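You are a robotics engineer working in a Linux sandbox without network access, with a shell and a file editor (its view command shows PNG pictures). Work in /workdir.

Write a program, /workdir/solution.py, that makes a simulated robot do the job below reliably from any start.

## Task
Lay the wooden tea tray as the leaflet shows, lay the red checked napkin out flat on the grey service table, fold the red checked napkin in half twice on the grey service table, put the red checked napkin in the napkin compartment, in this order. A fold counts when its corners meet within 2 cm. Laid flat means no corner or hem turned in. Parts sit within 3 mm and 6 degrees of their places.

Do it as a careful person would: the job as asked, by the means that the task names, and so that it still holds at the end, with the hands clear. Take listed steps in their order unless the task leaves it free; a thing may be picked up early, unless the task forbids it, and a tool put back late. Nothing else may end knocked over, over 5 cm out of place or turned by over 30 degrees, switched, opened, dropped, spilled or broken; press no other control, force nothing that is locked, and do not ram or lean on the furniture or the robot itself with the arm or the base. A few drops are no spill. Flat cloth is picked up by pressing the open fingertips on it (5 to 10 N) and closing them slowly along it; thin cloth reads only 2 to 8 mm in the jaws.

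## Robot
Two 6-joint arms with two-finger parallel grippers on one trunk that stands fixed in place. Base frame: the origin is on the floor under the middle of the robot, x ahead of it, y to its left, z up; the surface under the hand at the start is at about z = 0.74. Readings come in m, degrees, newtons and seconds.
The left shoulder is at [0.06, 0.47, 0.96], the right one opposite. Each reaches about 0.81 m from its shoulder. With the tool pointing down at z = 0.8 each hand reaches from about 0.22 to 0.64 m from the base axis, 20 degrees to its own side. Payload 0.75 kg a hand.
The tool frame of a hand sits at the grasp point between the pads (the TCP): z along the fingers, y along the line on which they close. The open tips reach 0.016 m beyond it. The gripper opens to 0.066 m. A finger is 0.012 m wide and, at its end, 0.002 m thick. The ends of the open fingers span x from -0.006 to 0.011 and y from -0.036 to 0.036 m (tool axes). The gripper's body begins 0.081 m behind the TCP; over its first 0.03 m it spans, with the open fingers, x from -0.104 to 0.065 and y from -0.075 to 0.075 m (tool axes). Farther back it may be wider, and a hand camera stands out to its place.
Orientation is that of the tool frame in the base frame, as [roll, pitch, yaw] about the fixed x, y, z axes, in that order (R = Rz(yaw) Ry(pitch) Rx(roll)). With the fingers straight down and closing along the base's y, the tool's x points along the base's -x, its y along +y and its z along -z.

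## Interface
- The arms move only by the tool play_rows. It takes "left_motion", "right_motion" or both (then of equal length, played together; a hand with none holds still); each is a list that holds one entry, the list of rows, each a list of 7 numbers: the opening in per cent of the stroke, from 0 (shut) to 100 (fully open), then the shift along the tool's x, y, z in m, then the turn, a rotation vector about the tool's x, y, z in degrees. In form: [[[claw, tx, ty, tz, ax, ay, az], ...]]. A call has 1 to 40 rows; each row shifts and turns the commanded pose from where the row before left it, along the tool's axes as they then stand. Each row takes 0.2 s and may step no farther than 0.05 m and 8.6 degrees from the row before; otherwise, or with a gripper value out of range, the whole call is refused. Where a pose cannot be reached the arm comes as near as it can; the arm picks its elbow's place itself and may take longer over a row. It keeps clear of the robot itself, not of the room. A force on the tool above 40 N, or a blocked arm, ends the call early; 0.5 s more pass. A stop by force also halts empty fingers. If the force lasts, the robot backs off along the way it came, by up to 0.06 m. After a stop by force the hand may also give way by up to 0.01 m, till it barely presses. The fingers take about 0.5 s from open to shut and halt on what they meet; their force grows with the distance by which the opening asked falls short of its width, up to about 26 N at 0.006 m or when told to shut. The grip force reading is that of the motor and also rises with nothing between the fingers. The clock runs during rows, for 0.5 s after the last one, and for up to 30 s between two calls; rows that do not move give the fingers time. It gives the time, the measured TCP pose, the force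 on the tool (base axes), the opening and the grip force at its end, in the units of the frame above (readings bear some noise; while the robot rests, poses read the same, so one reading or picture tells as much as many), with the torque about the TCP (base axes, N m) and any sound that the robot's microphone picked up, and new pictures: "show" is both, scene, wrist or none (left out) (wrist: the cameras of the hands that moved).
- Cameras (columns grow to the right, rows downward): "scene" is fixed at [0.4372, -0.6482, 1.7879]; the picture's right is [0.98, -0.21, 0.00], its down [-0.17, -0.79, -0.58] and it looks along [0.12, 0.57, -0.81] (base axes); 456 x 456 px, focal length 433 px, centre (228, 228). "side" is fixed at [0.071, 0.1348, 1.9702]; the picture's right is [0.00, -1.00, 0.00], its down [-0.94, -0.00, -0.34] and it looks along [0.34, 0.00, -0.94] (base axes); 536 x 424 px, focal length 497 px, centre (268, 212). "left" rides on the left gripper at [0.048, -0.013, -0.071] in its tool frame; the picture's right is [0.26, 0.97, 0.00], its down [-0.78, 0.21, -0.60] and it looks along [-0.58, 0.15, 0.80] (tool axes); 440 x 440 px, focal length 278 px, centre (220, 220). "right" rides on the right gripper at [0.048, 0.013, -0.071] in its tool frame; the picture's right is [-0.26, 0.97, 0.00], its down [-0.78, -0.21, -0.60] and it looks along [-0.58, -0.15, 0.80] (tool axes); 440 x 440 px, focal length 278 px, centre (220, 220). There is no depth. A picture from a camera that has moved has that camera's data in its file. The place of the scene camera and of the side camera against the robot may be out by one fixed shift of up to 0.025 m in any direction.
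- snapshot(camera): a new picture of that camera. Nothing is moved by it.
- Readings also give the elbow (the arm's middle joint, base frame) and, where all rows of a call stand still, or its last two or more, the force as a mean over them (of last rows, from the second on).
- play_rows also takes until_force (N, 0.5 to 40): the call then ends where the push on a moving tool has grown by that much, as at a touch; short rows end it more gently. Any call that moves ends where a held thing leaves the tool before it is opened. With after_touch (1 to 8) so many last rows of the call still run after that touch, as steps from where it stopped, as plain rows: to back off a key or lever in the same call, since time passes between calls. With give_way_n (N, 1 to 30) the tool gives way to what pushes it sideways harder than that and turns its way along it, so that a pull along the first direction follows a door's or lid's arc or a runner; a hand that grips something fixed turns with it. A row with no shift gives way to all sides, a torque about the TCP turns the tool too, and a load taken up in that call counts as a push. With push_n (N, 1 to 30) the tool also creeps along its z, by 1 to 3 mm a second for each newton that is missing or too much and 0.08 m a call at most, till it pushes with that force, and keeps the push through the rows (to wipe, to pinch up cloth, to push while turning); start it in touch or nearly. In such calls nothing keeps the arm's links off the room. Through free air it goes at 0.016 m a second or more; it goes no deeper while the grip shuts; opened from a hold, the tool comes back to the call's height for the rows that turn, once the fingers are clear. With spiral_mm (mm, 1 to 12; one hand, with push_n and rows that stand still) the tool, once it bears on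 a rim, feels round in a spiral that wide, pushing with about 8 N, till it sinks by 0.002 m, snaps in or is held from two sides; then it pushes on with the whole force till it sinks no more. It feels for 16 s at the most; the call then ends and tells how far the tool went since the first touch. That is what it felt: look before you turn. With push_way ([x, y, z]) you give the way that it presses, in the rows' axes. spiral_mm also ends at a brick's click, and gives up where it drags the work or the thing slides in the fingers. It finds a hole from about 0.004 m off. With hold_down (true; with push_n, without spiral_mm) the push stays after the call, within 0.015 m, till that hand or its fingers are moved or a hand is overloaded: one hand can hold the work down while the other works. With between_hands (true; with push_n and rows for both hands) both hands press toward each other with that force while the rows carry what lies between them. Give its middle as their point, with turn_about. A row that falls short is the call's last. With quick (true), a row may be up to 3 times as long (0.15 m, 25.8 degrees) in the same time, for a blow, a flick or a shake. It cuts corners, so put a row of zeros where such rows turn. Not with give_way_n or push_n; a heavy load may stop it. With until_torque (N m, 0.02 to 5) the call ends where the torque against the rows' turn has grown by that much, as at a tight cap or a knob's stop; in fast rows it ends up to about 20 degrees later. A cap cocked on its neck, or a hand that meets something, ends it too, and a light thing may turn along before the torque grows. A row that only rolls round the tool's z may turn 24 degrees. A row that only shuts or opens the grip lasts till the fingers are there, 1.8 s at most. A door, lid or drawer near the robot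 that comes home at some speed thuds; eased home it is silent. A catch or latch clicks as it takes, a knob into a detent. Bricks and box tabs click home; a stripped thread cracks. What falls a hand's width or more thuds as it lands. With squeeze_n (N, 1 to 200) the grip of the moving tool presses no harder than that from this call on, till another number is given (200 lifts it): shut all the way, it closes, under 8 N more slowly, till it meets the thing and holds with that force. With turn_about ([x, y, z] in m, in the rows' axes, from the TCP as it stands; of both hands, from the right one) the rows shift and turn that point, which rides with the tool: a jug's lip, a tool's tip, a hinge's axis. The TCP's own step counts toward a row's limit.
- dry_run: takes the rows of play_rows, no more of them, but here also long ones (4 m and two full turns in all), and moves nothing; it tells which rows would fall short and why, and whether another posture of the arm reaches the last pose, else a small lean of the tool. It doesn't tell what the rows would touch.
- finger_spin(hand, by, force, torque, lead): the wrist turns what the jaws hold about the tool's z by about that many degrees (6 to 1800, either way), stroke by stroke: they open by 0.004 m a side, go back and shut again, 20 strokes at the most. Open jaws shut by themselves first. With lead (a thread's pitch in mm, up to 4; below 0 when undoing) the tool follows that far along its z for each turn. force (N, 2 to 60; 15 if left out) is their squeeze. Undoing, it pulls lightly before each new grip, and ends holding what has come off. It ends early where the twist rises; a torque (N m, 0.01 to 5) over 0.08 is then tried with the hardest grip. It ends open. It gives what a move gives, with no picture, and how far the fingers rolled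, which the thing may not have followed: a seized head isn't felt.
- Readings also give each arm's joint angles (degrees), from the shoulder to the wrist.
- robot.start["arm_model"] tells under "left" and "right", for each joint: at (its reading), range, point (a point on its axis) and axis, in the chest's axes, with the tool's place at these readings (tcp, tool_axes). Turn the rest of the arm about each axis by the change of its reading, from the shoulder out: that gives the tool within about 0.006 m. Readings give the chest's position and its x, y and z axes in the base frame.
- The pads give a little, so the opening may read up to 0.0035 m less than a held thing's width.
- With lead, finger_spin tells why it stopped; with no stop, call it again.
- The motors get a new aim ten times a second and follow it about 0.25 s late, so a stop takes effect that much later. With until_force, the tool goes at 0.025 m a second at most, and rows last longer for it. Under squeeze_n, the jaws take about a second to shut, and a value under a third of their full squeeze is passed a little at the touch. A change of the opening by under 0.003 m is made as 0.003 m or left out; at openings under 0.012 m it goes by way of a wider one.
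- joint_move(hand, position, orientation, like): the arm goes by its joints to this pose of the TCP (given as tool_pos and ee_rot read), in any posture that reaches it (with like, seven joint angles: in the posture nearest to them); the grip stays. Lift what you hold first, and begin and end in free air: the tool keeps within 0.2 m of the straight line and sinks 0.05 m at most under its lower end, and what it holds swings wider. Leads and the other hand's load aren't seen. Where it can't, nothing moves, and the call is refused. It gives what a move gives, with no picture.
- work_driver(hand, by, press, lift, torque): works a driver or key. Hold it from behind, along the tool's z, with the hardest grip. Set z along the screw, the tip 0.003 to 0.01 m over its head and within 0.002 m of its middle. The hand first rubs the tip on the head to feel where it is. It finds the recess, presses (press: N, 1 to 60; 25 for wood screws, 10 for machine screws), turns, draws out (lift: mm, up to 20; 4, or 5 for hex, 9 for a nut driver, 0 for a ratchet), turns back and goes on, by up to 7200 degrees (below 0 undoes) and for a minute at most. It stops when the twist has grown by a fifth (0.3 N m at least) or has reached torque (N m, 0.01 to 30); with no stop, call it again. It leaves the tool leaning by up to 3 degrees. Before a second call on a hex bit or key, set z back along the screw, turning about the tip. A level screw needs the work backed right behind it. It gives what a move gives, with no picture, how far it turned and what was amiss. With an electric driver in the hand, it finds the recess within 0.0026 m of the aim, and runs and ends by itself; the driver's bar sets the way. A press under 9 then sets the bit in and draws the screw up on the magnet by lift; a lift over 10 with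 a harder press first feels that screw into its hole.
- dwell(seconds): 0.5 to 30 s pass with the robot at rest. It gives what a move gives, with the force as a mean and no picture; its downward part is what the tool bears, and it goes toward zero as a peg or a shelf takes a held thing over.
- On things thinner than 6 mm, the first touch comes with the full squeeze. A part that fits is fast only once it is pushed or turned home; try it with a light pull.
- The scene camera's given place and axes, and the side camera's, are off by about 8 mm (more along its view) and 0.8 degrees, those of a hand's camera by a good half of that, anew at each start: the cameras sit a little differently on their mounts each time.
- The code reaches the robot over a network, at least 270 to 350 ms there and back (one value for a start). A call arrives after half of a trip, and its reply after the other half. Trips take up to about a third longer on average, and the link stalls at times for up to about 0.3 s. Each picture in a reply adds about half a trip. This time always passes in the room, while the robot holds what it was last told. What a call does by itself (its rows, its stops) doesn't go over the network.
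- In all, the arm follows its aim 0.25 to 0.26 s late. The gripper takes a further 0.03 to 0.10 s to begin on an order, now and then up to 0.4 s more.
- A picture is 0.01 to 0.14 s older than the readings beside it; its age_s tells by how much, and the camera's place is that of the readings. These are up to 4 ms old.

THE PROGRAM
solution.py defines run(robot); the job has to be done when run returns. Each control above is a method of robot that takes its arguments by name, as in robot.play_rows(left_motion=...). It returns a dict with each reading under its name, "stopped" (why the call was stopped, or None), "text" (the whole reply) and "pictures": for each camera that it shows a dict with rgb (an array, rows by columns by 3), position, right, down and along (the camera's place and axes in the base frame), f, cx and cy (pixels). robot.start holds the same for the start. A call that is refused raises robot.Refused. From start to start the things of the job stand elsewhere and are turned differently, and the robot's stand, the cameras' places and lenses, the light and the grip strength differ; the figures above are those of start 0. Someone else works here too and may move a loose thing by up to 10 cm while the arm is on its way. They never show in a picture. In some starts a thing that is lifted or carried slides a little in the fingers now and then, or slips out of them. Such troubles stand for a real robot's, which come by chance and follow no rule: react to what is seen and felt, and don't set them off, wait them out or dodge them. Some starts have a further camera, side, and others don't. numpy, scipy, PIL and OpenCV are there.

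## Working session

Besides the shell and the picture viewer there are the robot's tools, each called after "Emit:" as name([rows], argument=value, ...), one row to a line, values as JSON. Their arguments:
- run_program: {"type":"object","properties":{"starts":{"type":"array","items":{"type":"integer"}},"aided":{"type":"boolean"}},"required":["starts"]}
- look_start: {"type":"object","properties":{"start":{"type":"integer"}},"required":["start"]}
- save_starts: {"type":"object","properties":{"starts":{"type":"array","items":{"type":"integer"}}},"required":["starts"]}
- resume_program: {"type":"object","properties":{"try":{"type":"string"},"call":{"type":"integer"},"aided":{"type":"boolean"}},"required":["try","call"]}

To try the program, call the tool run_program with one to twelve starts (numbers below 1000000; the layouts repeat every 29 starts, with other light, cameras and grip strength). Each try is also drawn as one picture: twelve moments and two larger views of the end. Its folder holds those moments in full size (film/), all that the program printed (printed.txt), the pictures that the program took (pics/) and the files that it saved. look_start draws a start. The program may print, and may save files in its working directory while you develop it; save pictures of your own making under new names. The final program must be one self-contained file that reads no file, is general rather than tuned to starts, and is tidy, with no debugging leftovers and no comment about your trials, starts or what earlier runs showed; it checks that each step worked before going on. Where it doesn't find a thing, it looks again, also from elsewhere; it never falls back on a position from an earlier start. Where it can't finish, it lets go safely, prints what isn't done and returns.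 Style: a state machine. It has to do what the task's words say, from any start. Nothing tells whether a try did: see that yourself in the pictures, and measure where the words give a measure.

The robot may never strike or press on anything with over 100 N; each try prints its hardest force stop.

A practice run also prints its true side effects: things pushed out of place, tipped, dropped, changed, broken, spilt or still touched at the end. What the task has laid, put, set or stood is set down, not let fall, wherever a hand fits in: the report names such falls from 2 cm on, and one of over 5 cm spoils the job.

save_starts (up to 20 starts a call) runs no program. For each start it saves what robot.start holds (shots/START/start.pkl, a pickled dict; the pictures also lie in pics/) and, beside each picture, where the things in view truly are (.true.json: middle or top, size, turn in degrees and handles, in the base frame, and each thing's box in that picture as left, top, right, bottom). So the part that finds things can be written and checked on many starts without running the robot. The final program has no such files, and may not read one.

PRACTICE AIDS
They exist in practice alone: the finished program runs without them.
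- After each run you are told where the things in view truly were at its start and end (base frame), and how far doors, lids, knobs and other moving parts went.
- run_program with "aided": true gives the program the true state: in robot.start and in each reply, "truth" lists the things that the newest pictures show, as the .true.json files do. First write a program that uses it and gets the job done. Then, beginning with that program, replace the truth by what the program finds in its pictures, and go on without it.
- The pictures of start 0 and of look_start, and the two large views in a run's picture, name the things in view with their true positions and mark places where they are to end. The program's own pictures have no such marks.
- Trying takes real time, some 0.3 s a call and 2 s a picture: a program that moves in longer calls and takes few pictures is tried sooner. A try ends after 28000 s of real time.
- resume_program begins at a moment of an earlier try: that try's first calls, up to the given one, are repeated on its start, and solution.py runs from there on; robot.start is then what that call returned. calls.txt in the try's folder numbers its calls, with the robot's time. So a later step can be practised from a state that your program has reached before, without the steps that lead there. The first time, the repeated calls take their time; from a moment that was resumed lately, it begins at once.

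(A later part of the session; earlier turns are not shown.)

```bash
cd /workdir/runs; for k in 9 38 70 17 37 50 21 46 54 25 44 69; do echo "== $k $(grep -v "^start\|^F1 done\|^F2 done\|^R F1\|^done\|^C up\|^C open\|^C comb\|^  end\|scoop left\|^  M w" 019_start$k/out.txt | tr -s ' ' | sed 's/| max/m/; s/ top.*hand/ h/; s/clr.*land/l/; s/c2 .*//; s/scoop right/s/; s/ top 0./ t/' | cut -c1-100)"; done
```

```text
== 9 (0.048, 0.002, 10, 0.025, 'a')
F1 [-12. 4. 0.] [3. 3. 1.] 
 s l -1.1 z 3.4 roll 1.8 pin [45, 47] slid -1.0 w 4.4 
 lifted w 0.0036 [ 3. -0. 13.] [-15. -0. -4.] left end [-11. 2.] True
C low c3 [0.283 0.155] -13,4,0 20,-55,21 6,-45,3 m 71 h [ 21. -48. 11.] w 84 36
C F2 done c3 [0.289 0.172] -11,7,2 4,40,6 -5,21,18 m 41 t761
 s l 0.9 z 4.3 roll 5.3 pin [] slid 0.4 w 3.2 
 K shut -11,7 2,40 -6,21 w 32 t769
 K lift -11,6 3,39 -6,20 w 28 t786
 K drag -12,5 -1,37 -8,17 w 28 t81
 K low -10,4 2,31 -6,19 w 28 t78
 K done -10,4 2,31 -6,20 w 656 t765
== 38 (0.042, 0.002, 10, 0.042, 'a')
F1 [-12. 3. 0.] [-2. 3. 1.] 
 s l 1.3 z 3.8 roll 1.9 pin [36, 38] slid 1.9 w 8.5 
 lifted w 0.002 [ 2. 1. 22.] [-14. -1. 10.] left end [-16. -1.] True
C low c3 [0.309 0.146] -16,-2,0 19,-56,30 4,-50,18 m 71 h [ 18. -43. 10.] w 23 20
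C F2 done c3 [0.309 0.146] -16,-2,0 7,25,0 15,8,5 m 35 t776
 s l -0.3 z 4.1 roll 5.5 pin [] slid -0.8 w 4.9 
 K shut -17,-3 4,26 12,6 w 49 t777
 K lift -16,-2 6,26 12,1 w 16 t779
 K drag -16,-1 8,26 12,-2 w 16 t798
 K low -16,1 6,28 14,-6 w 16 t776
 K done -16,0 6,27 14,-6 w 660 t769
== 70 (0.053, 0.003, 8, 0.035, 'a')
F1 [-7. 6. -1.] [-4. 4. 0.] 
 s l -0.1 z 1.7 roll 2.6 pin [50, 54] slid -0.5 w 1.6 
 lifted w 0.0019 [19. -0. 24.] [ 1. -39. -9.] left end [-12. 1.] False
 s l -0.3 z 1.7 roll 2.5 pin [53, 52] slid 1.6 w 2.4 
 lifted w 0.0024 [-15. -1. 35.] [-14. 1. 14.] left end [-12. 1.] True
C low c3 [0.293 0.169] -12,3,0 -8,-73,32 1,-61,17 m 83 h [ 17. -55. 8.] w 27 24
C F2 done c3 [0.293 0.168] -13,3,1 -23,63,6 -3,58,4 m 67 t763
 s l -0.8 z 1.8 roll 5.2 pin [] slid -4.3 w 4.6 
 K shut -13,2 -25,59 -5,55 w 46 t763
 K lift -13,3 -24,60 -3,56 w 41 t785
 K drag -13,4 -15,62 4,56 w 41 t807
 K low -13,3 -12,60 5,54 w 41 t777
 K done -13,4 -12,60 5,54 w 659 t767
== 17 (0.048, 0.002, 10, 0.048, 'b')
F1 [-11. 3. 0.] [-1. 4. 1.] 
 s l -3.1 z -0.5 roll 1.7 pin [29, 38] slid -2.0 w 0.0 
 lifted w 0.0 [ 34. -29. -24.] [ 13. -37. -24.] left end [-10. 3.] False
 s l -0.8 z -0.2 roll 1.7 pin [43, 50] slid -32.0 w 52.9 stopped in row 2 (right hand): the force
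 lifted w 0.0017 [-20. -3. -0.] [-36. -28. -35.] left end [-23. -14.] False
 s l -1.9 z -0.1 roll 1.7 pin [45, 46] slid -4.9 w 2.5 
 lifted w 0.0017 [-19. -8. 0.] [-33. -12. 17.] left end [-22. -15.] True
C low c3 [0.336 0.163] -24,-13,0 9,-56,3 -8,-58,23 m 63 h [ 28. -56. 10.] w 22 17
C F2 done c3 [0.336 0.162] -24,-13,0 -7,-2,19 -26,-12,4 m 29 t778
 s l -2.6 z 1.1 roll 3.4 pin [] slid -18.6 w 1.1 
 K shut -23,-15 -8,-3 -25,-13 w 11 t777
 K lift -24,-14 -9,-2 -26,-12 w 6 t778
 K drag -24,-14 -9,-2 -26,-12 w 6 t778
 K low -24,-14 -9,-2 -26,-12 w 6 t778
 K done -24,-14 -9,-2 -26,-12 w 661 t778
== 37 (0.042, 0.002, 10, 0.025, 'b')
F1 [-11. 4. 0.] [-1. 3. 1.] 
 s l -0.1 z 3.5 roll 2.1 pin [40, 41] slid 0.4 w 2.9 
 lifted w 0.0026 [ 2. -1. 12.] [-12. -1. 7.] left end [-17. -3.] True
C low c3 [0.279 0.139] -17,-1,0 16,-50,20 2,-47,14 m 62 h [ 15. -43. 11.] w 70 26
C F2 done c3 [0.294 0.176] -17,3,0 5,14,5 -4,3,5 m 25 t78
 s l 1.1 z 4.6 roll 3.7 pin [] slid -8.0 w 2.2 
 K shut -16,2 7,10 -1,0 w 22 t778
 K lift -16,4 8,10 -1,1 w 22 t78
 K drag 3,6 3,14 -3,20 w 22 top 1.002
 K low -2,11 6,12 8,3 w 22 t782
 K done -3,11 6,12 8,3 w 659 t781
== 50 (0.053, 0.002, 10, 0.025, 'b')
F1 [-6. 6. 0.] [-13. 5. 0.] 
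 s l -0.6 z -1.3 roll 2.2 pin [50, 52] slid 2.0 w 4.0 
 lifted w 0.0036 [-5. 1. 5.] [-11. 1. 2.] left end [-10. 0.] True
C low c3 [0.289 0.166] -10,1,0 12,-49,16 7,-47,12 m 57 h [ 18. -51. 10.] w 22 36
C F2 done c3 [0.289 0.166] -10,1,0 -2,0,17 4,-7,17 m 23 t776
 s l -0.0 z -0.6 roll 3.6 pin [] slid -11.7 w 3.6 
 K shut -11,1 -3,1 3,-6 w 36 t777
 K lift -11,1 -3,1 3,-6 w 32 t786
 K drag 2,3 -13,12 -15,13 w 32 top 1.002
 K low -7,8 -13,14 -6,12 w 34 t794
 K done -7,8 -13,14 -6,12 w 656 t777
== 21 (0.048, 0.003, 8, 0.025, 'c')
F1 [-12. 4. 0.] [-5. 3. 0.] 
 s l -1.3 z -0.6 roll 2.7 pin [43, 45] slid -0.2 w 2.2 
 lifted w 0.0022 [17. -2. 12.] [-0. 1. 4.] left end [-13. 0.] True
C low c3 [0.311 0.165] -12,1,0 27,-55,24 12,-45,16 m 72 h [ 13. -47. 11.] w 19 22
C F2 done c3 [0.311 0.165] -12,1,0 1,16,11 1,10,1 m 23 t762
 s l 0.1 z -0.7 roll 2.8 pin [] slid 0.4 w 5.1 
 K shut -13,1 -1,15 -5,0 w 51 t776
 K lift -12,2 1,15 -5,-1 w 22 t806
 K drag -12,1 1,13 -6,-2 w 22 t825
 K low -11,1 1,4 -11,-11 w 24 t793
 K done -11,0 1,3 -10,-12 w 659 t771
== 46 (0.042, 0.003, 8, 0.042, 'c')
F1 [-10. -7. 0.] [23. -8. 0.] 
 s l 0.2 z 0.1 roll 3.1 pin [36, 37] slid -0.2 w 0.0 
 lifted w 0.0 [ 19. -35. -22.] [-15. -29. -22.] left end [-8. -7.] False
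 s l -1.6 z 0.1 roll 3.3 pin [43, 38] slid -0.1 w 2.3 
 lifted w 0.0023 [-14. -2. 3.] [-31. -4. 24.] left end [-8. -7.] False
 s l -2.4 z 0.0 roll 3.3 pin [35, 45] slid -2.1 w 2.1 
 lifted w 0.0021 [-19. -2. 2.] [-28. -2. 24.] left end [-8. -7.] True
 NOPAIR 89 0 {'left': [array([0.418, 0.12 , 0.75 ]), array([0.417, 0.174, 0.754]), array([0.417, 0.1
C low c3 [0.345 0.164] -8,-6,1 12,-42,9 -3,-39,15 m 45 h [ 30. -44. 11.] w 29 22
C F2 done c3 [0.34 0.165] -8,-6,1 -21,22,13 -7,-24,2 m 49 t793
 s l 0.3 z -0.0 roll 2.8 pin [] slid -0.5 w 2.6 
 K shut -9,-7 -18,22 -8,-25 w 26 t787
 K lift -9,-7 -16,22 -8,-25 w 25 t795
 K drag -9,-6 -14,23 -9,-24 w 25 t818
 K low -11,-14 -10,14 -8,-33 w 25 t787
 K done -11,-14 -9,14 -8,-32 w 659 t783
== 54 (0.053, 0.002, 10, 0.035, 'c')
F1 [-7. 4. 3.] [-1. 4. 1.] 
 s l 0.0 z 0.6 roll 1.7 pin [50, 53] slid 2.7 w 2.6 
 lifted w 0.0026 [9. 2. 4.] [ -4. -7. -14.] left end [-8. 3.] False
 s l -1.0 z 0.6 roll 1.9 pin [43, 61] slid -0.5 w 4.2 
 lifted w 0.0029 [-18. 3. 19.] [-15. -10. -8.] left end [-12. 0.] False
 s l -0.4 z 0.7 roll 1.8 pin [50, 51] slid -0.6 w 3.1 
 lifted w 0.0031 [-20. 3. 13.] [-34. -7. -2.] left end [-19. -7.] True
C low c3 [0.298 0.165] -19,-6,0 -5,-67,20 -17,-64,8 m 70 h [ 17. -65. 12.] w 36 31
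C F2 done c3 [0.297 0.167] -19,-6,0 -5,23,3 -21,-8,10 m 36 t78
 NOLEAN
 s l -0.1 z 1.6 roll 2.6 pin [] slid 0.9 w 8.3 
 K shut -18,-7 -5,24 -22,-9 w 83 t783
 K lift -18,-7 -5,23 -22,-11 w 81 t796
 K drag -20,-5 -25,19 -31,-19 w 81 t821
 K low -23,-13 -32,25 -35,-29 w 81 t786
 K done -23,-13 -32,25 -35,-28 w 660 t78
== 25 (0.048, 0.003, 8, 0.048, 'd')
F1 [-20. 17. 17.] [-2. 3. 1.] 
 s l 0.2 z 3.6 roll 3.0 pin [40, 43] slid 0.8 w 0.0 
 lifted w 0.0 [ 14. -37. -19.] [ 5. -31. -19.] left end [-20. 12.] False
 s l -0.9 z 3.4 roll 3.1 pin [48, 45] slid 1.6 w 2.4 
 lifted w 0.0024 [-15. 3. 4.] [-19. 4. 4.] left end [-20. 11.] True
 NOPAIR 94 0 {'left': [array([0.42 , 0.115, 0.75 ]), array([0.425, 0.175, 0.754]), array([0.425, 0.1
C low c3 [0.33 0.168] -11,4,0 9,-42,10 6,-41,11 m 51 h [ 21. -48. 12.] w 30 24
C F2 done c3 [0.333 0.174] -11,4,1 -10,19,17 -15,2,17 m 27 t776
 s l -1.3 z 2.5 roll 3.4 pin [] slid -9.7 w 2.7 
 K shut -10,5 -10,20 -15,2 w 27 t767
 K lift -10,5 -9,20 -15,2 w 27 t78
 K drag -7,9 -1,20 -18,7 w 27 t831
 K low -9,6 -15,14 -21,-4 w 27 t773
 K done -9,6 -15,14 -21,-4 w 654 t773
== 44 (0.042, 0.003, 8, 0.025, 'd')
F1 [-6. 6. 0.] [-5. 6. 0.] 
 s l 0.7 z 4.4 roll 3.0 pin [40, 43] slid 1.3 w 2.2 
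 lifted w 0.0022 [-10. 2. 23.] [-16. 1. -6.] left end [-8. 2.] False
 s l 1.5 z 4.5 roll 3.0 pin [46, 41] slid 1.0 w 2.5 
 lifted w 0.0025 [-2. -0. 38.] [-20. -1. 0.] left end [-9. 0.] False
 s l 0.3 z 4.2 roll 3.0 pin [50, 36] slid 1.9 w 2.5 
 lifted w 0.0025 [-15. 0. 43.] [-36. -11. 0.] left end [-22. -13.] False
== 69 (0.053, 0.003, 8, 0.035, 'd')
F1 [-7. 5. 0.] [-1. 5. 1.] 
 s l -0.7 z 1.4 roll 2.5 pin [47, 51] slid 1.3 w 3.1 
 lifted w 0.0027 [-12. 2. 11.] [-9. 2. 9.] left end [-13. 0.] True
C low c3 [0.295 0.167] -17,7,0 5,-54,20 7,-53,18 m 68 h [ 14. -47. 11.] w 28 27
C F2 done c3 [0.294 0.166] -15,6,0 -7,7,10 -6,-27,9 m 35 t765
 s l -0.8 z 1.1 roll 3.7 pin [] slid -6.8 w 3.4 
 K shut -15,6 -5,6 -3,-29 w 34 t769
 K lift -14,6 -4,5 -4,-29 w 31 t779
 K drag -6,15 -1,3 -26,-17 w 31 t835
 K low -10,7 2,0 -7,-33 w 34 t777
 K done -10,7 2,0 -7,-32 w 660 t775
```

```bash
cd /workdir/dev; wc -l src/*.py *.py; cat src/a_base.py src/b_edges.py src/c_fingers.py
```

```text
    93 src/a_base.py
   145 src/b_edges.py
    46 src/c_fingers.py
   175 src/d_arms.py
    98 src/e_tray.py
    92 src/f_napkin.py
   126 src/g_folding.py
    23 src/h_parts.py
    91 src/i_handling.py
    42 src/y_job.py
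    12 calls.py
    92 common.py
    20 err2.py
    15 err_model.py
    27 f2search.py
    67 fingers_ba.py
    28 fric.py
    32 harness.py
    16 kin0.py
     2 lib.py
    38 mock.py
    13 phases.py
    60 probe_base.py
    21 resid.py
    20 show.py
    14 shw.py
    28 slack.py
    22 t_cloth.py
    38 tray_ba.py
    73 xf.py
    91 xg.py
    99 xp.py
   119 xq.py
   106 xt.py
    17 zoom.py
  2001 total
"""Lays the tea tray, folds the napkin twice and puts it in its compartment.

Lengths are in metres and angles in degrees, in the robot's base frame unless said otherwise.
"""
from dataclasses import dataclass, field, replace
from itertools import product

import cv2
import numpy as np
from scipy import ndimage
from scipy.optimize import least_squares
from scipy.spatial.transform import Rotation

HANDS = ("left", "right")
UP = np.array([0.0, 0.0, 1.0])
TABLE_Z = 0.74


class Trouble(Exception):
    """A step did not work out; the state machine decides what follows."""


# ---------------------------------------------------------------- geometry

def turn(vector):
    return Rotation.from_rotvec(vector, degrees=True).as_matrix()


def turn_vector(matrix):
    return Rotation.from_matrix(matrix).as_rotvec(degrees=True)


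def spin(angle):
    return turn(angle * UP)


def norm(vector):
    return float(np.linalg.norm(vector))


def unit(vector):
    return vector / np.maximum(np.linalg.norm(vector, axis=-1, keepdims=True), 1e-12)


def wrap(angle, period=360.0):
    return (angle + period / 2) % period - period / 2


def bearing(vector):
    return float(np.degrees(np.arctan2(vector[1], vector[0])))


def heading(angle):
    a = np.radians(angle)
    return np.stack([np.cos(a), np.sin(a), 0 * a], -1)


def at_height(point, z):
    return np.array([point[0], point[1], z])


def level(vector):
    return at_height(vector, 0.0)


def tilt_between(a, b):
    """The shortest turn that takes direction a to direction b, as a rotation vector."""
    axis = np.cross(a, b)
    return unit(axis) * np.degrees(np.arctan2(norm(axis), a @ b))


@dataclass
class Pose:
    p: np.ndarray
    R: np.ndarray = field(default_factory=lambda: np.eye(3))

    def __matmul__(self, other):
        return Pose(self.p + self.R @ other.p, self.R @ other.R)

    def __call__(self, points):
        return self.p + np.asarray(points) @ self.R.T

    def inverse(self):
        return Pose(-self.R.T @ self.p, self.R.T)

    def shifted(self, by):
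        return Pose(self.p + by, self.R)

    def raised(self, by):
        return self.shifted(by * UP)

    def turned(self, R, about):
        return Pose(about + R @ (self.p - about), R @ self.R)


# ---------------------------------------------------------------- pictures and edge models

LIGHT, GREEN, WARM = 0, 1, 2


class View:
    """A picture with the pose of its camera (x right, y down, z along the view)."""

    def __init__(self, picture, camera=None):
        axes = np.stack([picture[k] for k in ("right", "down", "along")], 1)
        self.camera = camera or Pose(np.array(picture["position"], float), axes)
        self.picture, self.rgb = picture, picture["rgb"]
        self.f = picture["f"]
        self.centre = np.array([picture["cx"], picture["cy"]]) - 0.5
        self.clear = np.ones(self.rgb.shape[:2], np.float32)
        r, g, b = np.moveaxis(cv2.GaussianBlur(self.rgb.astype(np.float32), (0, 0), 0.7), 2, 0)
        total = r + g + b
        scale = max(float(np.percentile(total, 70)), 60.0)
        self.channels = [total / scale, 3 * (g - r) / scale, 3 * (r - b) / scale]

    def project(self, points):
        local = (np.asarray(points) - self.camera.p) @ self.camera.R
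        return self.centre + self.f * local[..., :2] / np.maximum(local[..., 2:], 1e-3)

    def on_plane(self, pixels, z):
        flat = (np.asarray(pixels, float) - self.centre) / self.f
        rays = np.concatenate([flat, np.ones_like(flat[..., :1])], -1) @ self.camera.R.T
        return self.camera.p + rays * (z - self.camera.p[2]) / np.minimum(rays[..., 2:], -1e-3)

    def sees(self, points):
        return sample(self.clear, self.project(points)) > 0.99


def sample(image, pixels, outside=0.0):
    """Bilinear values of an image at an array of pixel positions."""
    where = [pixels[..., 1], pixels[..., 0]]
    return ndimage.map_coordinates(image, where, order=1, cval=outside)


@dataclass
class Outline:
    """Points on a thing's edges; a channel rises (sign 1), falls (-1) or does either (0) along `across`."""
    points: np.ndarray
    along: np.ndarray
    across: np.ndarray
    sign: np.ndarray
    channel: np.ndarray

    def __add__(self, other):
        return Outline(*(np.concatenate(pair) for pair in zip(vars(self).values(), vars(other).values())))

    def __getitem__(self, chosen):
        return Outline(*(values[chosen] for values in vars(self).values()))


def ring(radius, z, sign, channel=LIGHT, centre=(0.0, 0.0), count=60):
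    angles = np.arange(count) * 360.0 / count
    return Outline(at_height(centre, z) + radius * heading(angles), heading(angles + 90), heading(angles),
                   np.full(count, sign), np.full(count, channel))


def segment(start, end, across, sign, channel=LIGHT, count=20):
    start, end = np.array(start, float), np.array(end, float)
    points = start + (np.arange(count)[:, None] + 0.5) / count * (end - start)
    return Outline(points, np.tile(unit(end - start), (count, 1)), np.tile(np.array(across, float), (count, 1)),
                   np.full(count, sign), np.full(count, channel))


def edge_profiles(view, outline, pose, reach):
    """How strongly the picture changes at half-pixel steps across each projected outline point."""
    pixels = view.project(pose(outline.points))
    tangent = unit(view.project(pose(outline.points + 1e-4 * outline.along)) - pixels)
    normal = tangent[:, ::-1] * [1, -1]
    outward = view.project(pose(outline.points + 1e-4 * outline.across)) - pixels
    normal *= np.where(np.sum(normal * outward, 1) < 0, -1, 1)[:, None]
    steps = np.arange(-reach - 1.5, reach + 1.51, 0.5)
    grid = pixels[:, None] + steps[:, None] * normal[:, None]
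    values = np.zeros(grid.shape[:2])
    for channel in np.unique(outline.channel):
        rows = outline.channel == channel
        for side in (-1, 0, 1):
            values[rows] += sample(view.channels[channel], grid[rows] + side * tangent[rows, None]) / 3
    slope = values[:, 4:] - values[:, :-4]
    slope = np.where(outline.sign[:, None] == 0, np.abs(slope), slope * outline.sign[:, None])
    clear = ndimage.minimum_filter1d(sample(view.clear, grid), 7, axis=1)[:, 2:-2] > 0.99
    return pixels, normal, steps[2:-2], slope * clear, clear[:, clear.shape[1] // 2]


def nearest_edges(view, outline, pose, reach):
    """For each outline point: the edge found near it, its normal, its strength, and whether it is in view."""
    pixels, normal, steps, slope, visible = edge_profiles(view, outline, pose, reach)
    inner = slope[:, 1:-1]
    peaks = (inner >= slope[:, :-2]) & (inner > slope[:, 2:])
    appeal = peaks * np.sqrt(np.maximum(inner, 0)) * np.exp(-0.5 * (steps[1:-1] / (0.7 * reach)) ** 2)
    rows, best = np.arange(len(pixels)), np.argmax(appeal, 1) + 1
    before, peak, after = (slope[rows, best + k] for k in (-1, 0, 1))
    offset = steps[best] + 0.25 * np.clip((before - after) / np.minimum(before - 2 * peak + after, -1e-9), -1, 1)
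    strength = np.where(appeal.max(1) > 0, peak, 0.0)
    return pixels + offset[:, None] * normal, normal, strength, visible


@dataclass
class Fit:
    """A fitted pose, the shares of the outline that were confirmed and in view, and the confirming edges."""
    pose: Pose
    support: float
    seen: float
    points: np.ndarray
    edges: np.ndarray
    normal: np.ndarray


def fit_outline(view, shape, start, spread, reaches, prior=None):
    """Moves and turns a model until its outline lies on the picture's edges.

    shape(pose) gives the outline; spread holds the prior's widths (three shifts, three turns).
    """
    prior, pose = prior or start, start
    spread = np.maximum(np.array(spread, float), 1e-7)
    probe = np.array([1e-4] * 3 + [0.05] * 3)

    def varied(base, change):
        return Pose(base.p + change[:3], turn(change[3:]) @ base.R)

    for reach in reaches:
        outline = shape(pose)
        edges, normal, strength, visible = nearest_edges(view, outline, pose, reach)
        trust = np.clip(strength / 0.08, 0, 1) ** 2

        def misses(candidate):
            return np.sum((view.project(candidate(outline.points)) - edges) * normal, 1)

        now = misses(pose)
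        slopes = np.stack([(misses(varied(pose, d)) - now) / d.sum() for d in np.diag(probe)], 1) * spread
        drift = np.r_[pose.p - prior.p, turn_vector(pose.R @ prior.R.T)] / spread
        change = np.zeros(6)
        for width in np.geomspace(reach, max(0.15 * reach, 0.45), 5):
            weight = trust / (1 + ((now + slopes @ change) / width) ** 2) ** 2
            normal_matrix = (slopes.T * weight) @ slopes + np.eye(6)
            change = -np.linalg.solve(normal_matrix, (slopes.T * weight) @ now + drift)
        pose = varied(pose, change * spread)
    hits = (np.abs(misses(pose)) < 0.9) & (strength > 0.035) & visible
    return Fit(pose, hits.sum() / max(visible.sum(), 1), visible.mean(), outline.points[hits], edges[hits], normal[hits])


# ---------------------------------------------------------------- the hand as its camera sees it

FULL_OPENING = 0.066
TIP = np.array([0.003, 0.0, 0.015])     # middle between the finger ends, in the tool frame


def finger_outline(opening):
    """The straight silhouette edges near both finger ends, in the tool frame."""
    parts = []
    for side in (1, -1):
        def at(x, y, z):
            return x, side * (opening / 2 + y), z
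        parts += [segment(at(0.0085, 0.0025, 0.014), at(0.0146, 0.0155, -0.016), (1, 0, 0), 1, count=20),
                  segment(at(-0.00185, 0.0001, 0.014), at(-0.01615, 0.004, -0.026), (0, -side, 0), 1, count=24),
                  segment(at(0.007, 0.0, 0.0151), at(-0.001, 0.0, 0.01495), (0, -side, 0), 1, count=8)]
    return sum(parts[1:], parts[0])


def hide_fingers(view, tool, opening):
    """Marks the parts of a hand camera's picture that the fingers cover."""
    mask = np.zeros(view.clear.shape, np.uint8)
    tip = [(0.0083, 0.0, 0.015), (0.0083, 0.0022, 0.015), (-0.0016, 0.0, 0.015), (-0.0016, 0.0022, 0.015)]
    shank = [(0.0185, 0.024, -0.035), (0.0185, 0.0, -0.035), (-0.025, 0.0065, -0.051), (-0.025, 0.03, -0.051)]
    root = [(0.0185, 0.0, -0.029), (0.0185, 0.06, -0.029), (0.02, 0.0, -0.06), (-0.03, 0.008, -0.075),
            (-0.03, 0.06, -0.075), (0.02, 0.06, -0.06)]
    for side in (1, -1):
        for corners in (tip + shank, root):
            points = (np.array(corners) + [0, opening / 2, 0]) * [1, side, 1]
            hull = cv2.convexHull(np.round(view.project(tool(points))).astype(np.int32))
            cv2.fillConvexPoly(mask, hull, 1)
    view.clear = 1 - cv2.dilate(mask, np.ones((5, 5), np.uint8)).astype(np.float32)


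def locate_camera(picture, given_mount, opening):
    """The true place of a hand camera in the tool frame, from where it sees the fingers."""
    view, outline, still = View(picture, given_mount), finger_outline(opening), Pose(np.zeros(3))
    smooth = cv2.GaussianBlur(view.channels[LIGHT], (0, 0), 1.5)
    normal = edge_profiles(view, outline, still, 1)[1]
    shifts = np.stack(np.meshgrid(*[np.arange(-0.012, 0.0121, 0.001)] * 3), -1).reshape(-1, 1, 3)
    pixels = view.project(outline.points + shifts)
    rise = np.clip(sample(smooth, pixels + normal) - sample(smooth, pixels - normal), -0.1, 0.1).sum(1)
    fit = fit_outline(view, lambda _: outline, Pose(shifts[np.argmax(rise), 0]),
                      [0.004] * 3 + [0.4] * 3, (6, 4, 2, 2), still)
    return fit.pose.inverse() @ given_mount, fit.support
```

```bash
cd /workdir/dev; cat src/d_arms.py src/e_tray.py
```

```text
# ---------------------------------------------------------------- the arms

UPPER_ARM, FOREARM, HAND_LENGTH = 0.3059, 0.3, 0.2
SHOULDERS = {"left": np.array([0.06, 0.47, 0.96]), "right": np.array([0.06, -0.47, 0.96])}
DOWN = np.diag([-1.0, 1.0, -1.0])
TOOL_IN_WRIST = np.array([[0.0, 0.0, 1.0], [0.0, 1.0, 0.0], [-1.0, 0.0, 0.0]])


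def joints_of(hand, pose):
    """Waist, upper arm elevation, elbow bend, forearm roll, wrist pitch and wrist roll for a tool pose."""
    wrist = pose.p - HAND_LENGTH * pose.R[:, 2] - SHOULDERS[hand]
    span = min(norm(wrist), UPPER_ARM + FOREARM - 1e-4)
    elevation = np.degrees(np.arcsin(unit(wrist)[2])
                           + np.arccos((UPPER_ARM ** 2 + span ** 2 - FOREARM ** 2) / (2 * UPPER_ARM * span)))
    bend = np.degrees(np.arccos((span ** 2 - UPPER_ARM ** 2 - FOREARM ** 2) / (2 * UPPER_ARM * FOREARM)))
    forearm = spin(bearing(wrist)) @ turn([0, bend - elevation, 0])
    wrist_angles = Rotation.from_matrix(forearm.T @ pose.R @ TOOL_IN_WRIST.T).as_euler("XYX", degrees=True)
    return np.r_[bearing(wrist), elevation, bend, wrist_angles]


def pose_of(hand, joints):
    waist, elevation, bend = joints[:3]
    upper = spin(waist) @ turn([0, -elevation, 0])
    forearm = upper @ turn([0, bend, 0])
    R = forearm @ Rotation.from_euler("XYX", joints[3:], degrees=True).as_matrix() @ TOOL_IN_WRIST
    return Pose(SHOULDERS[hand] + UPPER_ARM * upper[:, 0] + FOREARM * forearm[:, 0] + HAND_LENGTH * R[:, 2], R)


def within_reach(hand, pose):
    """Whether the arm takes this pose with some room left in every joint."""
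    waist, elevation, bend, roll, pitch, wrist_roll = joints_of(hand, pose)
    return (abs(waist) < 110 and 12 < elevation < 125 and 27 < bend < 150
            and abs(roll) < 100 and 18 < pitch < 119 and abs(wrist_roll) < 165)


def joint_lag(joints, direction):
    """How far the command has to lead the joints against sag and friction, by the way each last moved."""
    lever = np.cos(np.radians(joints[1]))
    friction = np.array([0.1, 0.39 + 0.55 * lever, 0.34, 0.15, 0.17, 0.1])
    return np.array([0, lever, 0, 0, 0, 0]) + friction * direction


def hand_axes(hand, point, lean=0.0, roll=0.0):
    """Fingers down, leaning away from the shoulder towards a point, rolled about their own axis."""
    return spin(bearing(point - SHOULDERS[hand])) @ turn([0, -lean, 0]) @ spin(roll) @ DOWN


def between(hand, start, end, share):
    """A pose on the straight way between two; wide turns go the way round that the wrist allows."""
    point, change = start.p + share * (end.p - start.p), turn_vector(end.R @ start.R.T)
    first, last = joints_of(hand, start), joints_of(hand, end)
    if norm(change) > 60 or abs(last[5] - first[5]) > 120:
        return Pose(point, pose_of(hand, first + share * (last - first)).R)
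    return Pose(point, turn(share * change) @ start.R)


def fine_enough(poses, step):
    return all(norm(b.p - a.p) <= step and norm(turn_vector(b.R @ a.R.T)) <= 6 for a, b in zip(poses, poses[1:]))


class Arm:
    """One arm: its latest readings, its calibration and the state of its joints' friction."""

    def __init__(self, hand, start):
        self.hand = hand
        self.offsets, self.shift = np.zeros(6), np.zeros(3)
        self.direction = np.zeros(6)
        self.claw = FULL_OPENING
        self.read(start)
        given = self.reading.inverse() @ View(start["pictures"][hand]).camera
        self.given_mount = self.mount = Pose(given.p, turn(turn_vector(given.R)))

    def read(self, reply):
        angles = Rotation.from_euler("xyz", reply[self.hand + "_ee_rot"], degrees=True)
        self.reading = Pose(np.array(reply[self.hand + "_tool_pos"], float), angles.as_matrix())
        self.opening = reply[self.hand + "_grip_width"]
        self.squeeze = reply[self.hand + "_finger_force"]
        self.force = np.array(reply[self.hand + "_wrist_force"], float)

    def corrected(self, reading):
        return pose_of(self.hand, joints_of(self.hand, reading) + self.offsets).shifted(self.shift)

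    @property
    def pose(self):
        return self.corrected(self.reading)

    def view(self, picture):
        view = View(picture, self.pose @ self.mount)
        hide_fingers(view, self.pose, self.opening)
        return view

    def rows(self, poses, openings):
        """The rows that take the tool through these true poses, and the joints' direction after each."""
        joints, direction = joints_of(self.hand, self.reading), self.direction
        command = pose_of(self.hand, joints + joint_lag(joints, direction))
        rows, directions = [], []
        for pose, opening in zip(poses, openings):
            wanted = joints_of(self.hand, pose.shifted(-self.shift)) - self.offsets
            direction, joints = np.clip(direction + (wanted - joints) / 0.06, -1, 1), wanted
            following = pose_of(self.hand, joints + joint_lag(joints, direction))
            step, command = command.inverse() @ following, following
            rows.append([100 * opening / FULL_OPENING, *step.p, *turn_vector(step.R)])
            directions.append(direction)
        return np.round(rows, 6), directions


class Rig:
    """The two arms and the calls that move them. Poses are true poses of the tool, by hand."""

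    def __init__(self, robot):
        self.robot = robot
        self.arms = {hand: Arm(hand, robot.start) for hand in HANDS}
        self.views = {}

    def __getitem__(self, hand):
        return self.arms[hand]

    def play(self, rows, show=False, **options):
        """Plays rows by hand; gives the reason if the call was stopped."""
        motions = {hand + "_motion": [np.asarray(rows[hand], float).tolist()] for hand in rows}
        reply = self.robot.play_rows(**motions, show="wrist" if show else "none", **options)
        for arm in self.arms.values():
            arm.read(reply)
        for hand in rows:
            self[hand].claw = rows[hand][-1][0] / 100 * FULL_OPENING
        self.views = {hand: self[hand].view(picture) for hand, picture in reply["pictures"].items()}
        return reply["stopped"]

    def follow(self, paths, opening=None, step=0.03, rest=0, show=False, **options):
        """Takes the hands through their lists of poses in step with each other."""
        poses = {hand: [self[hand].pose] for hand in paths}
        for leg in zip(*paths.values()):
            count = 1
            while True:
                legs = {hand: [between(hand, poses[hand][-1], end, share) for share in np.linspace(0, 1, count + 1)]
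                        for hand, end in zip(paths, leg)}
                if count > 120 or all(fine_enough(part, step) for part in legs.values()):
                    break
                count += 1 + count // 4
            for hand in paths:
                poses[hand] += legs[hand][1:]
        rows, directions = {}, {}
        for hand in paths:
            arm, route = self[hand], poses[hand][1:] + rest * poses[hand][-1:]
            rows[hand], directions[hand] = arm.rows(route, [arm.claw if opening is None else opening] * len(route))
        total = len(route)
        for part in np.array_split(np.arange(total), -(-total // 40)):
            stopped = self.play({hand: rows[hand][part] for hand in paths}, show and part[-1] == total - 1, **options)
            for hand in paths:
                self[hand].direction = directions[hand][part[-1]]
            if stopped:
                return stopped
        return None

    def go(self, hand, *poses, **options):
        return self.follow({hand: poses}, **options)

    def settle(self, goals, within=0.001, tries=5, **options):
        """Repeats a move until the readings agree with the goals."""
        for _ in range(tries):
            away = {hand: [goal] for hand, goal in goals.items() if norm(self[hand].pose.p - goal.p) > within
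                    or norm(turn_vector(self[hand].pose.R @ goal.R.T)) > 500 * within}
            if not away or self.follow(away, rest=1, **options):
                return

    def grip(self, hands, opening, rows=3, **options):
        """Opens or shuts the fingers evenly over so many rows, with the hands at rest."""
        ramps = {hand: np.linspace(self[hand].claw, opening, rows + 1)[1:] for hand in hands}
        return self.play({hand: [[100 * width / FULL_OPENING] + 6 * [0] for width in ramp]
                          for hand, ramp in ramps.items()}, **options)

    def look(self, hand):
        return self[hand].view(self.robot.snapshot(camera=hand)["pictures"][hand])


# ---------------------------------------------------------------- the tray, and calibration on it

TRAY_HALF, TRAY_HEIGHT, TRAY_FLOOR, MAT_TOP = (0.176, 0.123), 0.026, 0.006, 0.008
LARGE_MAT, SMALL_MAT = np.array([0.103, -0.036, MAT_TOP]), np.array([0.103, 0.074, MAT_TOP])
MAT_RADII = (0.046, 0.031)
COMPARTMENT, COMPARTMENT_HALF = np.array([-0.069, 0.0, TRAY_FLOOR]), (0.1, 0.116)


class Plan:
    """A grid on a level plane onto which pictures are laid flat; rows run along x, columns along y."""

    def __init__(self, low, high, cell, z=TABLE_Z):
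        self.low, self.cell = at_height(low, z), cell
        counts = np.round((np.array(high[:2]) - low[:2]) / cell).astype(int)
        self.points = self.at(np.moveaxis(np.indices(counts), 0, -1))

    def at(self, cells):
        cells = np.asarray(cells, float)
        return self.low + self.cell * np.concatenate([cells, 0 * cells[..., :1]], -1)

    def cells(self, points):
        return (np.asarray(points) - self.low)[..., :2] / self.cell

    def laid(self, view, image):
        return sample(image, view.project(self.points)).astype(np.float32)


def tray_outline(pose, view):
    eye = pose.inverse()(view.camera.p)
    outline = (ring(MAT_RADII[0], MAT_TOP, -1, GREEN, LARGE_MAT) + ring(MAT_RADII[1], MAT_TOP, -1, GREEN, SMALL_MAT, 40))
    for axis in (0, 1):
        for side in (1, -1):
            out, half_side = side * np.eye(3)[axis], TRAY_HALF[1 - axis] * np.eye(3)[1 - axis]
            middle = out * TRAY_HALF[axis] + UP * (0.0 if eye @ out > TRAY_HALF[axis] else TRAY_HEIGHT)
            outline += segment(middle - half_side, middle + half_side, out, -1, WARM, 30)
    return outline


def spot_tray(view, near, span):
    """The tray's rough pose in one picture: two green discs on a wooden oblong."""
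    plan = Plan(near[:2] - span - 0.22, near[:2] + span + 0.22, 0.005, TABLE_Z + MAT_TOP)
    green = plan.laid(view, np.clip(view.channels[GREEN] / 0.3, -1, 1) * view.clear)
    local = Plan(np.array([-0.22, -0.22]), np.array([0.225, 0.225]), plan.cell).points * [1, 1, 0]
    best = (-np.inf, None)
    for yaw in range(-180, 180, 5):
        points = local @ spin(yaw)
        on_mat = sum(np.linalg.norm((points - mat)[..., :2], axis=-1) < radius
                     for mat, radius in zip((LARGE_MAT, SMALL_MAT), MAT_RADII))
        beyond = np.max(np.abs(points[..., :2]) - TRAY_HALF, -1)
        pattern = 5.0 * on_mat - 1.0 * (beyond < 0) + 1.0 * (np.abs(beyond - 0.0125) < 0.0125)
        match = cv2.matchTemplate(green, pattern.astype(np.float32), cv2.TM_CCORR)
        cell = np.unravel_index(np.argmax(match), match.shape)
        if match[cell] > best[0]:
            best = match[cell], Pose(at_height(plan.at(cell) + 0.22, TABLE_Z), spin(yaw))
    return best[1]


def fit_tray(view, start, reaches=(16, 12, 8, 6, 4, 3, 2)):
    return fit_outline(view, lambda pose: tray_outline(pose, view), start, [0.015] * 3 + [4] * 3, reaches)


def calibrate(rig, sightings, tray):
    """Finds the joint offsets of the arms, and the tray's pose, that explain all sightings of the tray."""
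    usual = [[0.3, 0.1, 0.8], [0.5, 0.15, 0.8], [0.3, 0.45, 0.8], [0.5, 0.4, 0.8]]
    spread = np.array([1.0, 1.0, 1.0, 3.0, 2.0, 2.0, 0.006, 0.006, 0.006])

    def applied(x):
        for hand, values in zip(HANDS, x[3:].reshape(2, 9) * spread):
            rig[hand].offsets, rig[hand].shift = values[:6], values[6:]
        return Pose(tray.p + [0.01 * x[0], 0.01 * x[1], 0], spin(x[2]) @ tray.R)

    def misses(x):
        pose, found = applied(x), [0.1 * x[:3], x[3:]]
        for hand, reading, view, fit in sightings:
            view.camera = rig[hand].corrected(reading) @ rig[hand].mount
            miss = np.sum((view.project(pose(fit.points)) - fit.edges) * fit.normal, 1)
            found.append(miss * 10 / np.sqrt(len(miss)))
        for hand, side in zip(HANDS, (1, -1)):
            for point in np.array(usual) * [1, side, 1]:
                found.append((rig[hand].corrected(Pose(point, DOWN)).p - point) / 0.006)
        return np.concatenate(found)

    start = np.concatenate([np.zeros(3)] + [np.r_[rig[hand].offsets, rig[hand].shift] / spread for hand in HANDS])
    return applied(least_squares(misses, start, max_nfev=8).x)


def viewpoint(arm, target, distance, lean, roll, lowest=TABLE_Z + 0.15):
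    """A tool pose that puts a point just above the middle of the hand's picture, leaning no more than it has to."""
    ray = arm.mount.R @ unit(np.array([0.0, -0.2, 1.0]))
    for tried in range(lean, 70, 3):
        axes = hand_axes(arm.hand, target, tried, roll)
        pose = Pose(target - axes @ (arm.mount.p + distance * ray), axes)
        pose = pose.raised(max(lowest - pose.p[2], 0.0))
        if within_reach(arm.hand, pose):
            return pose
    return None
```

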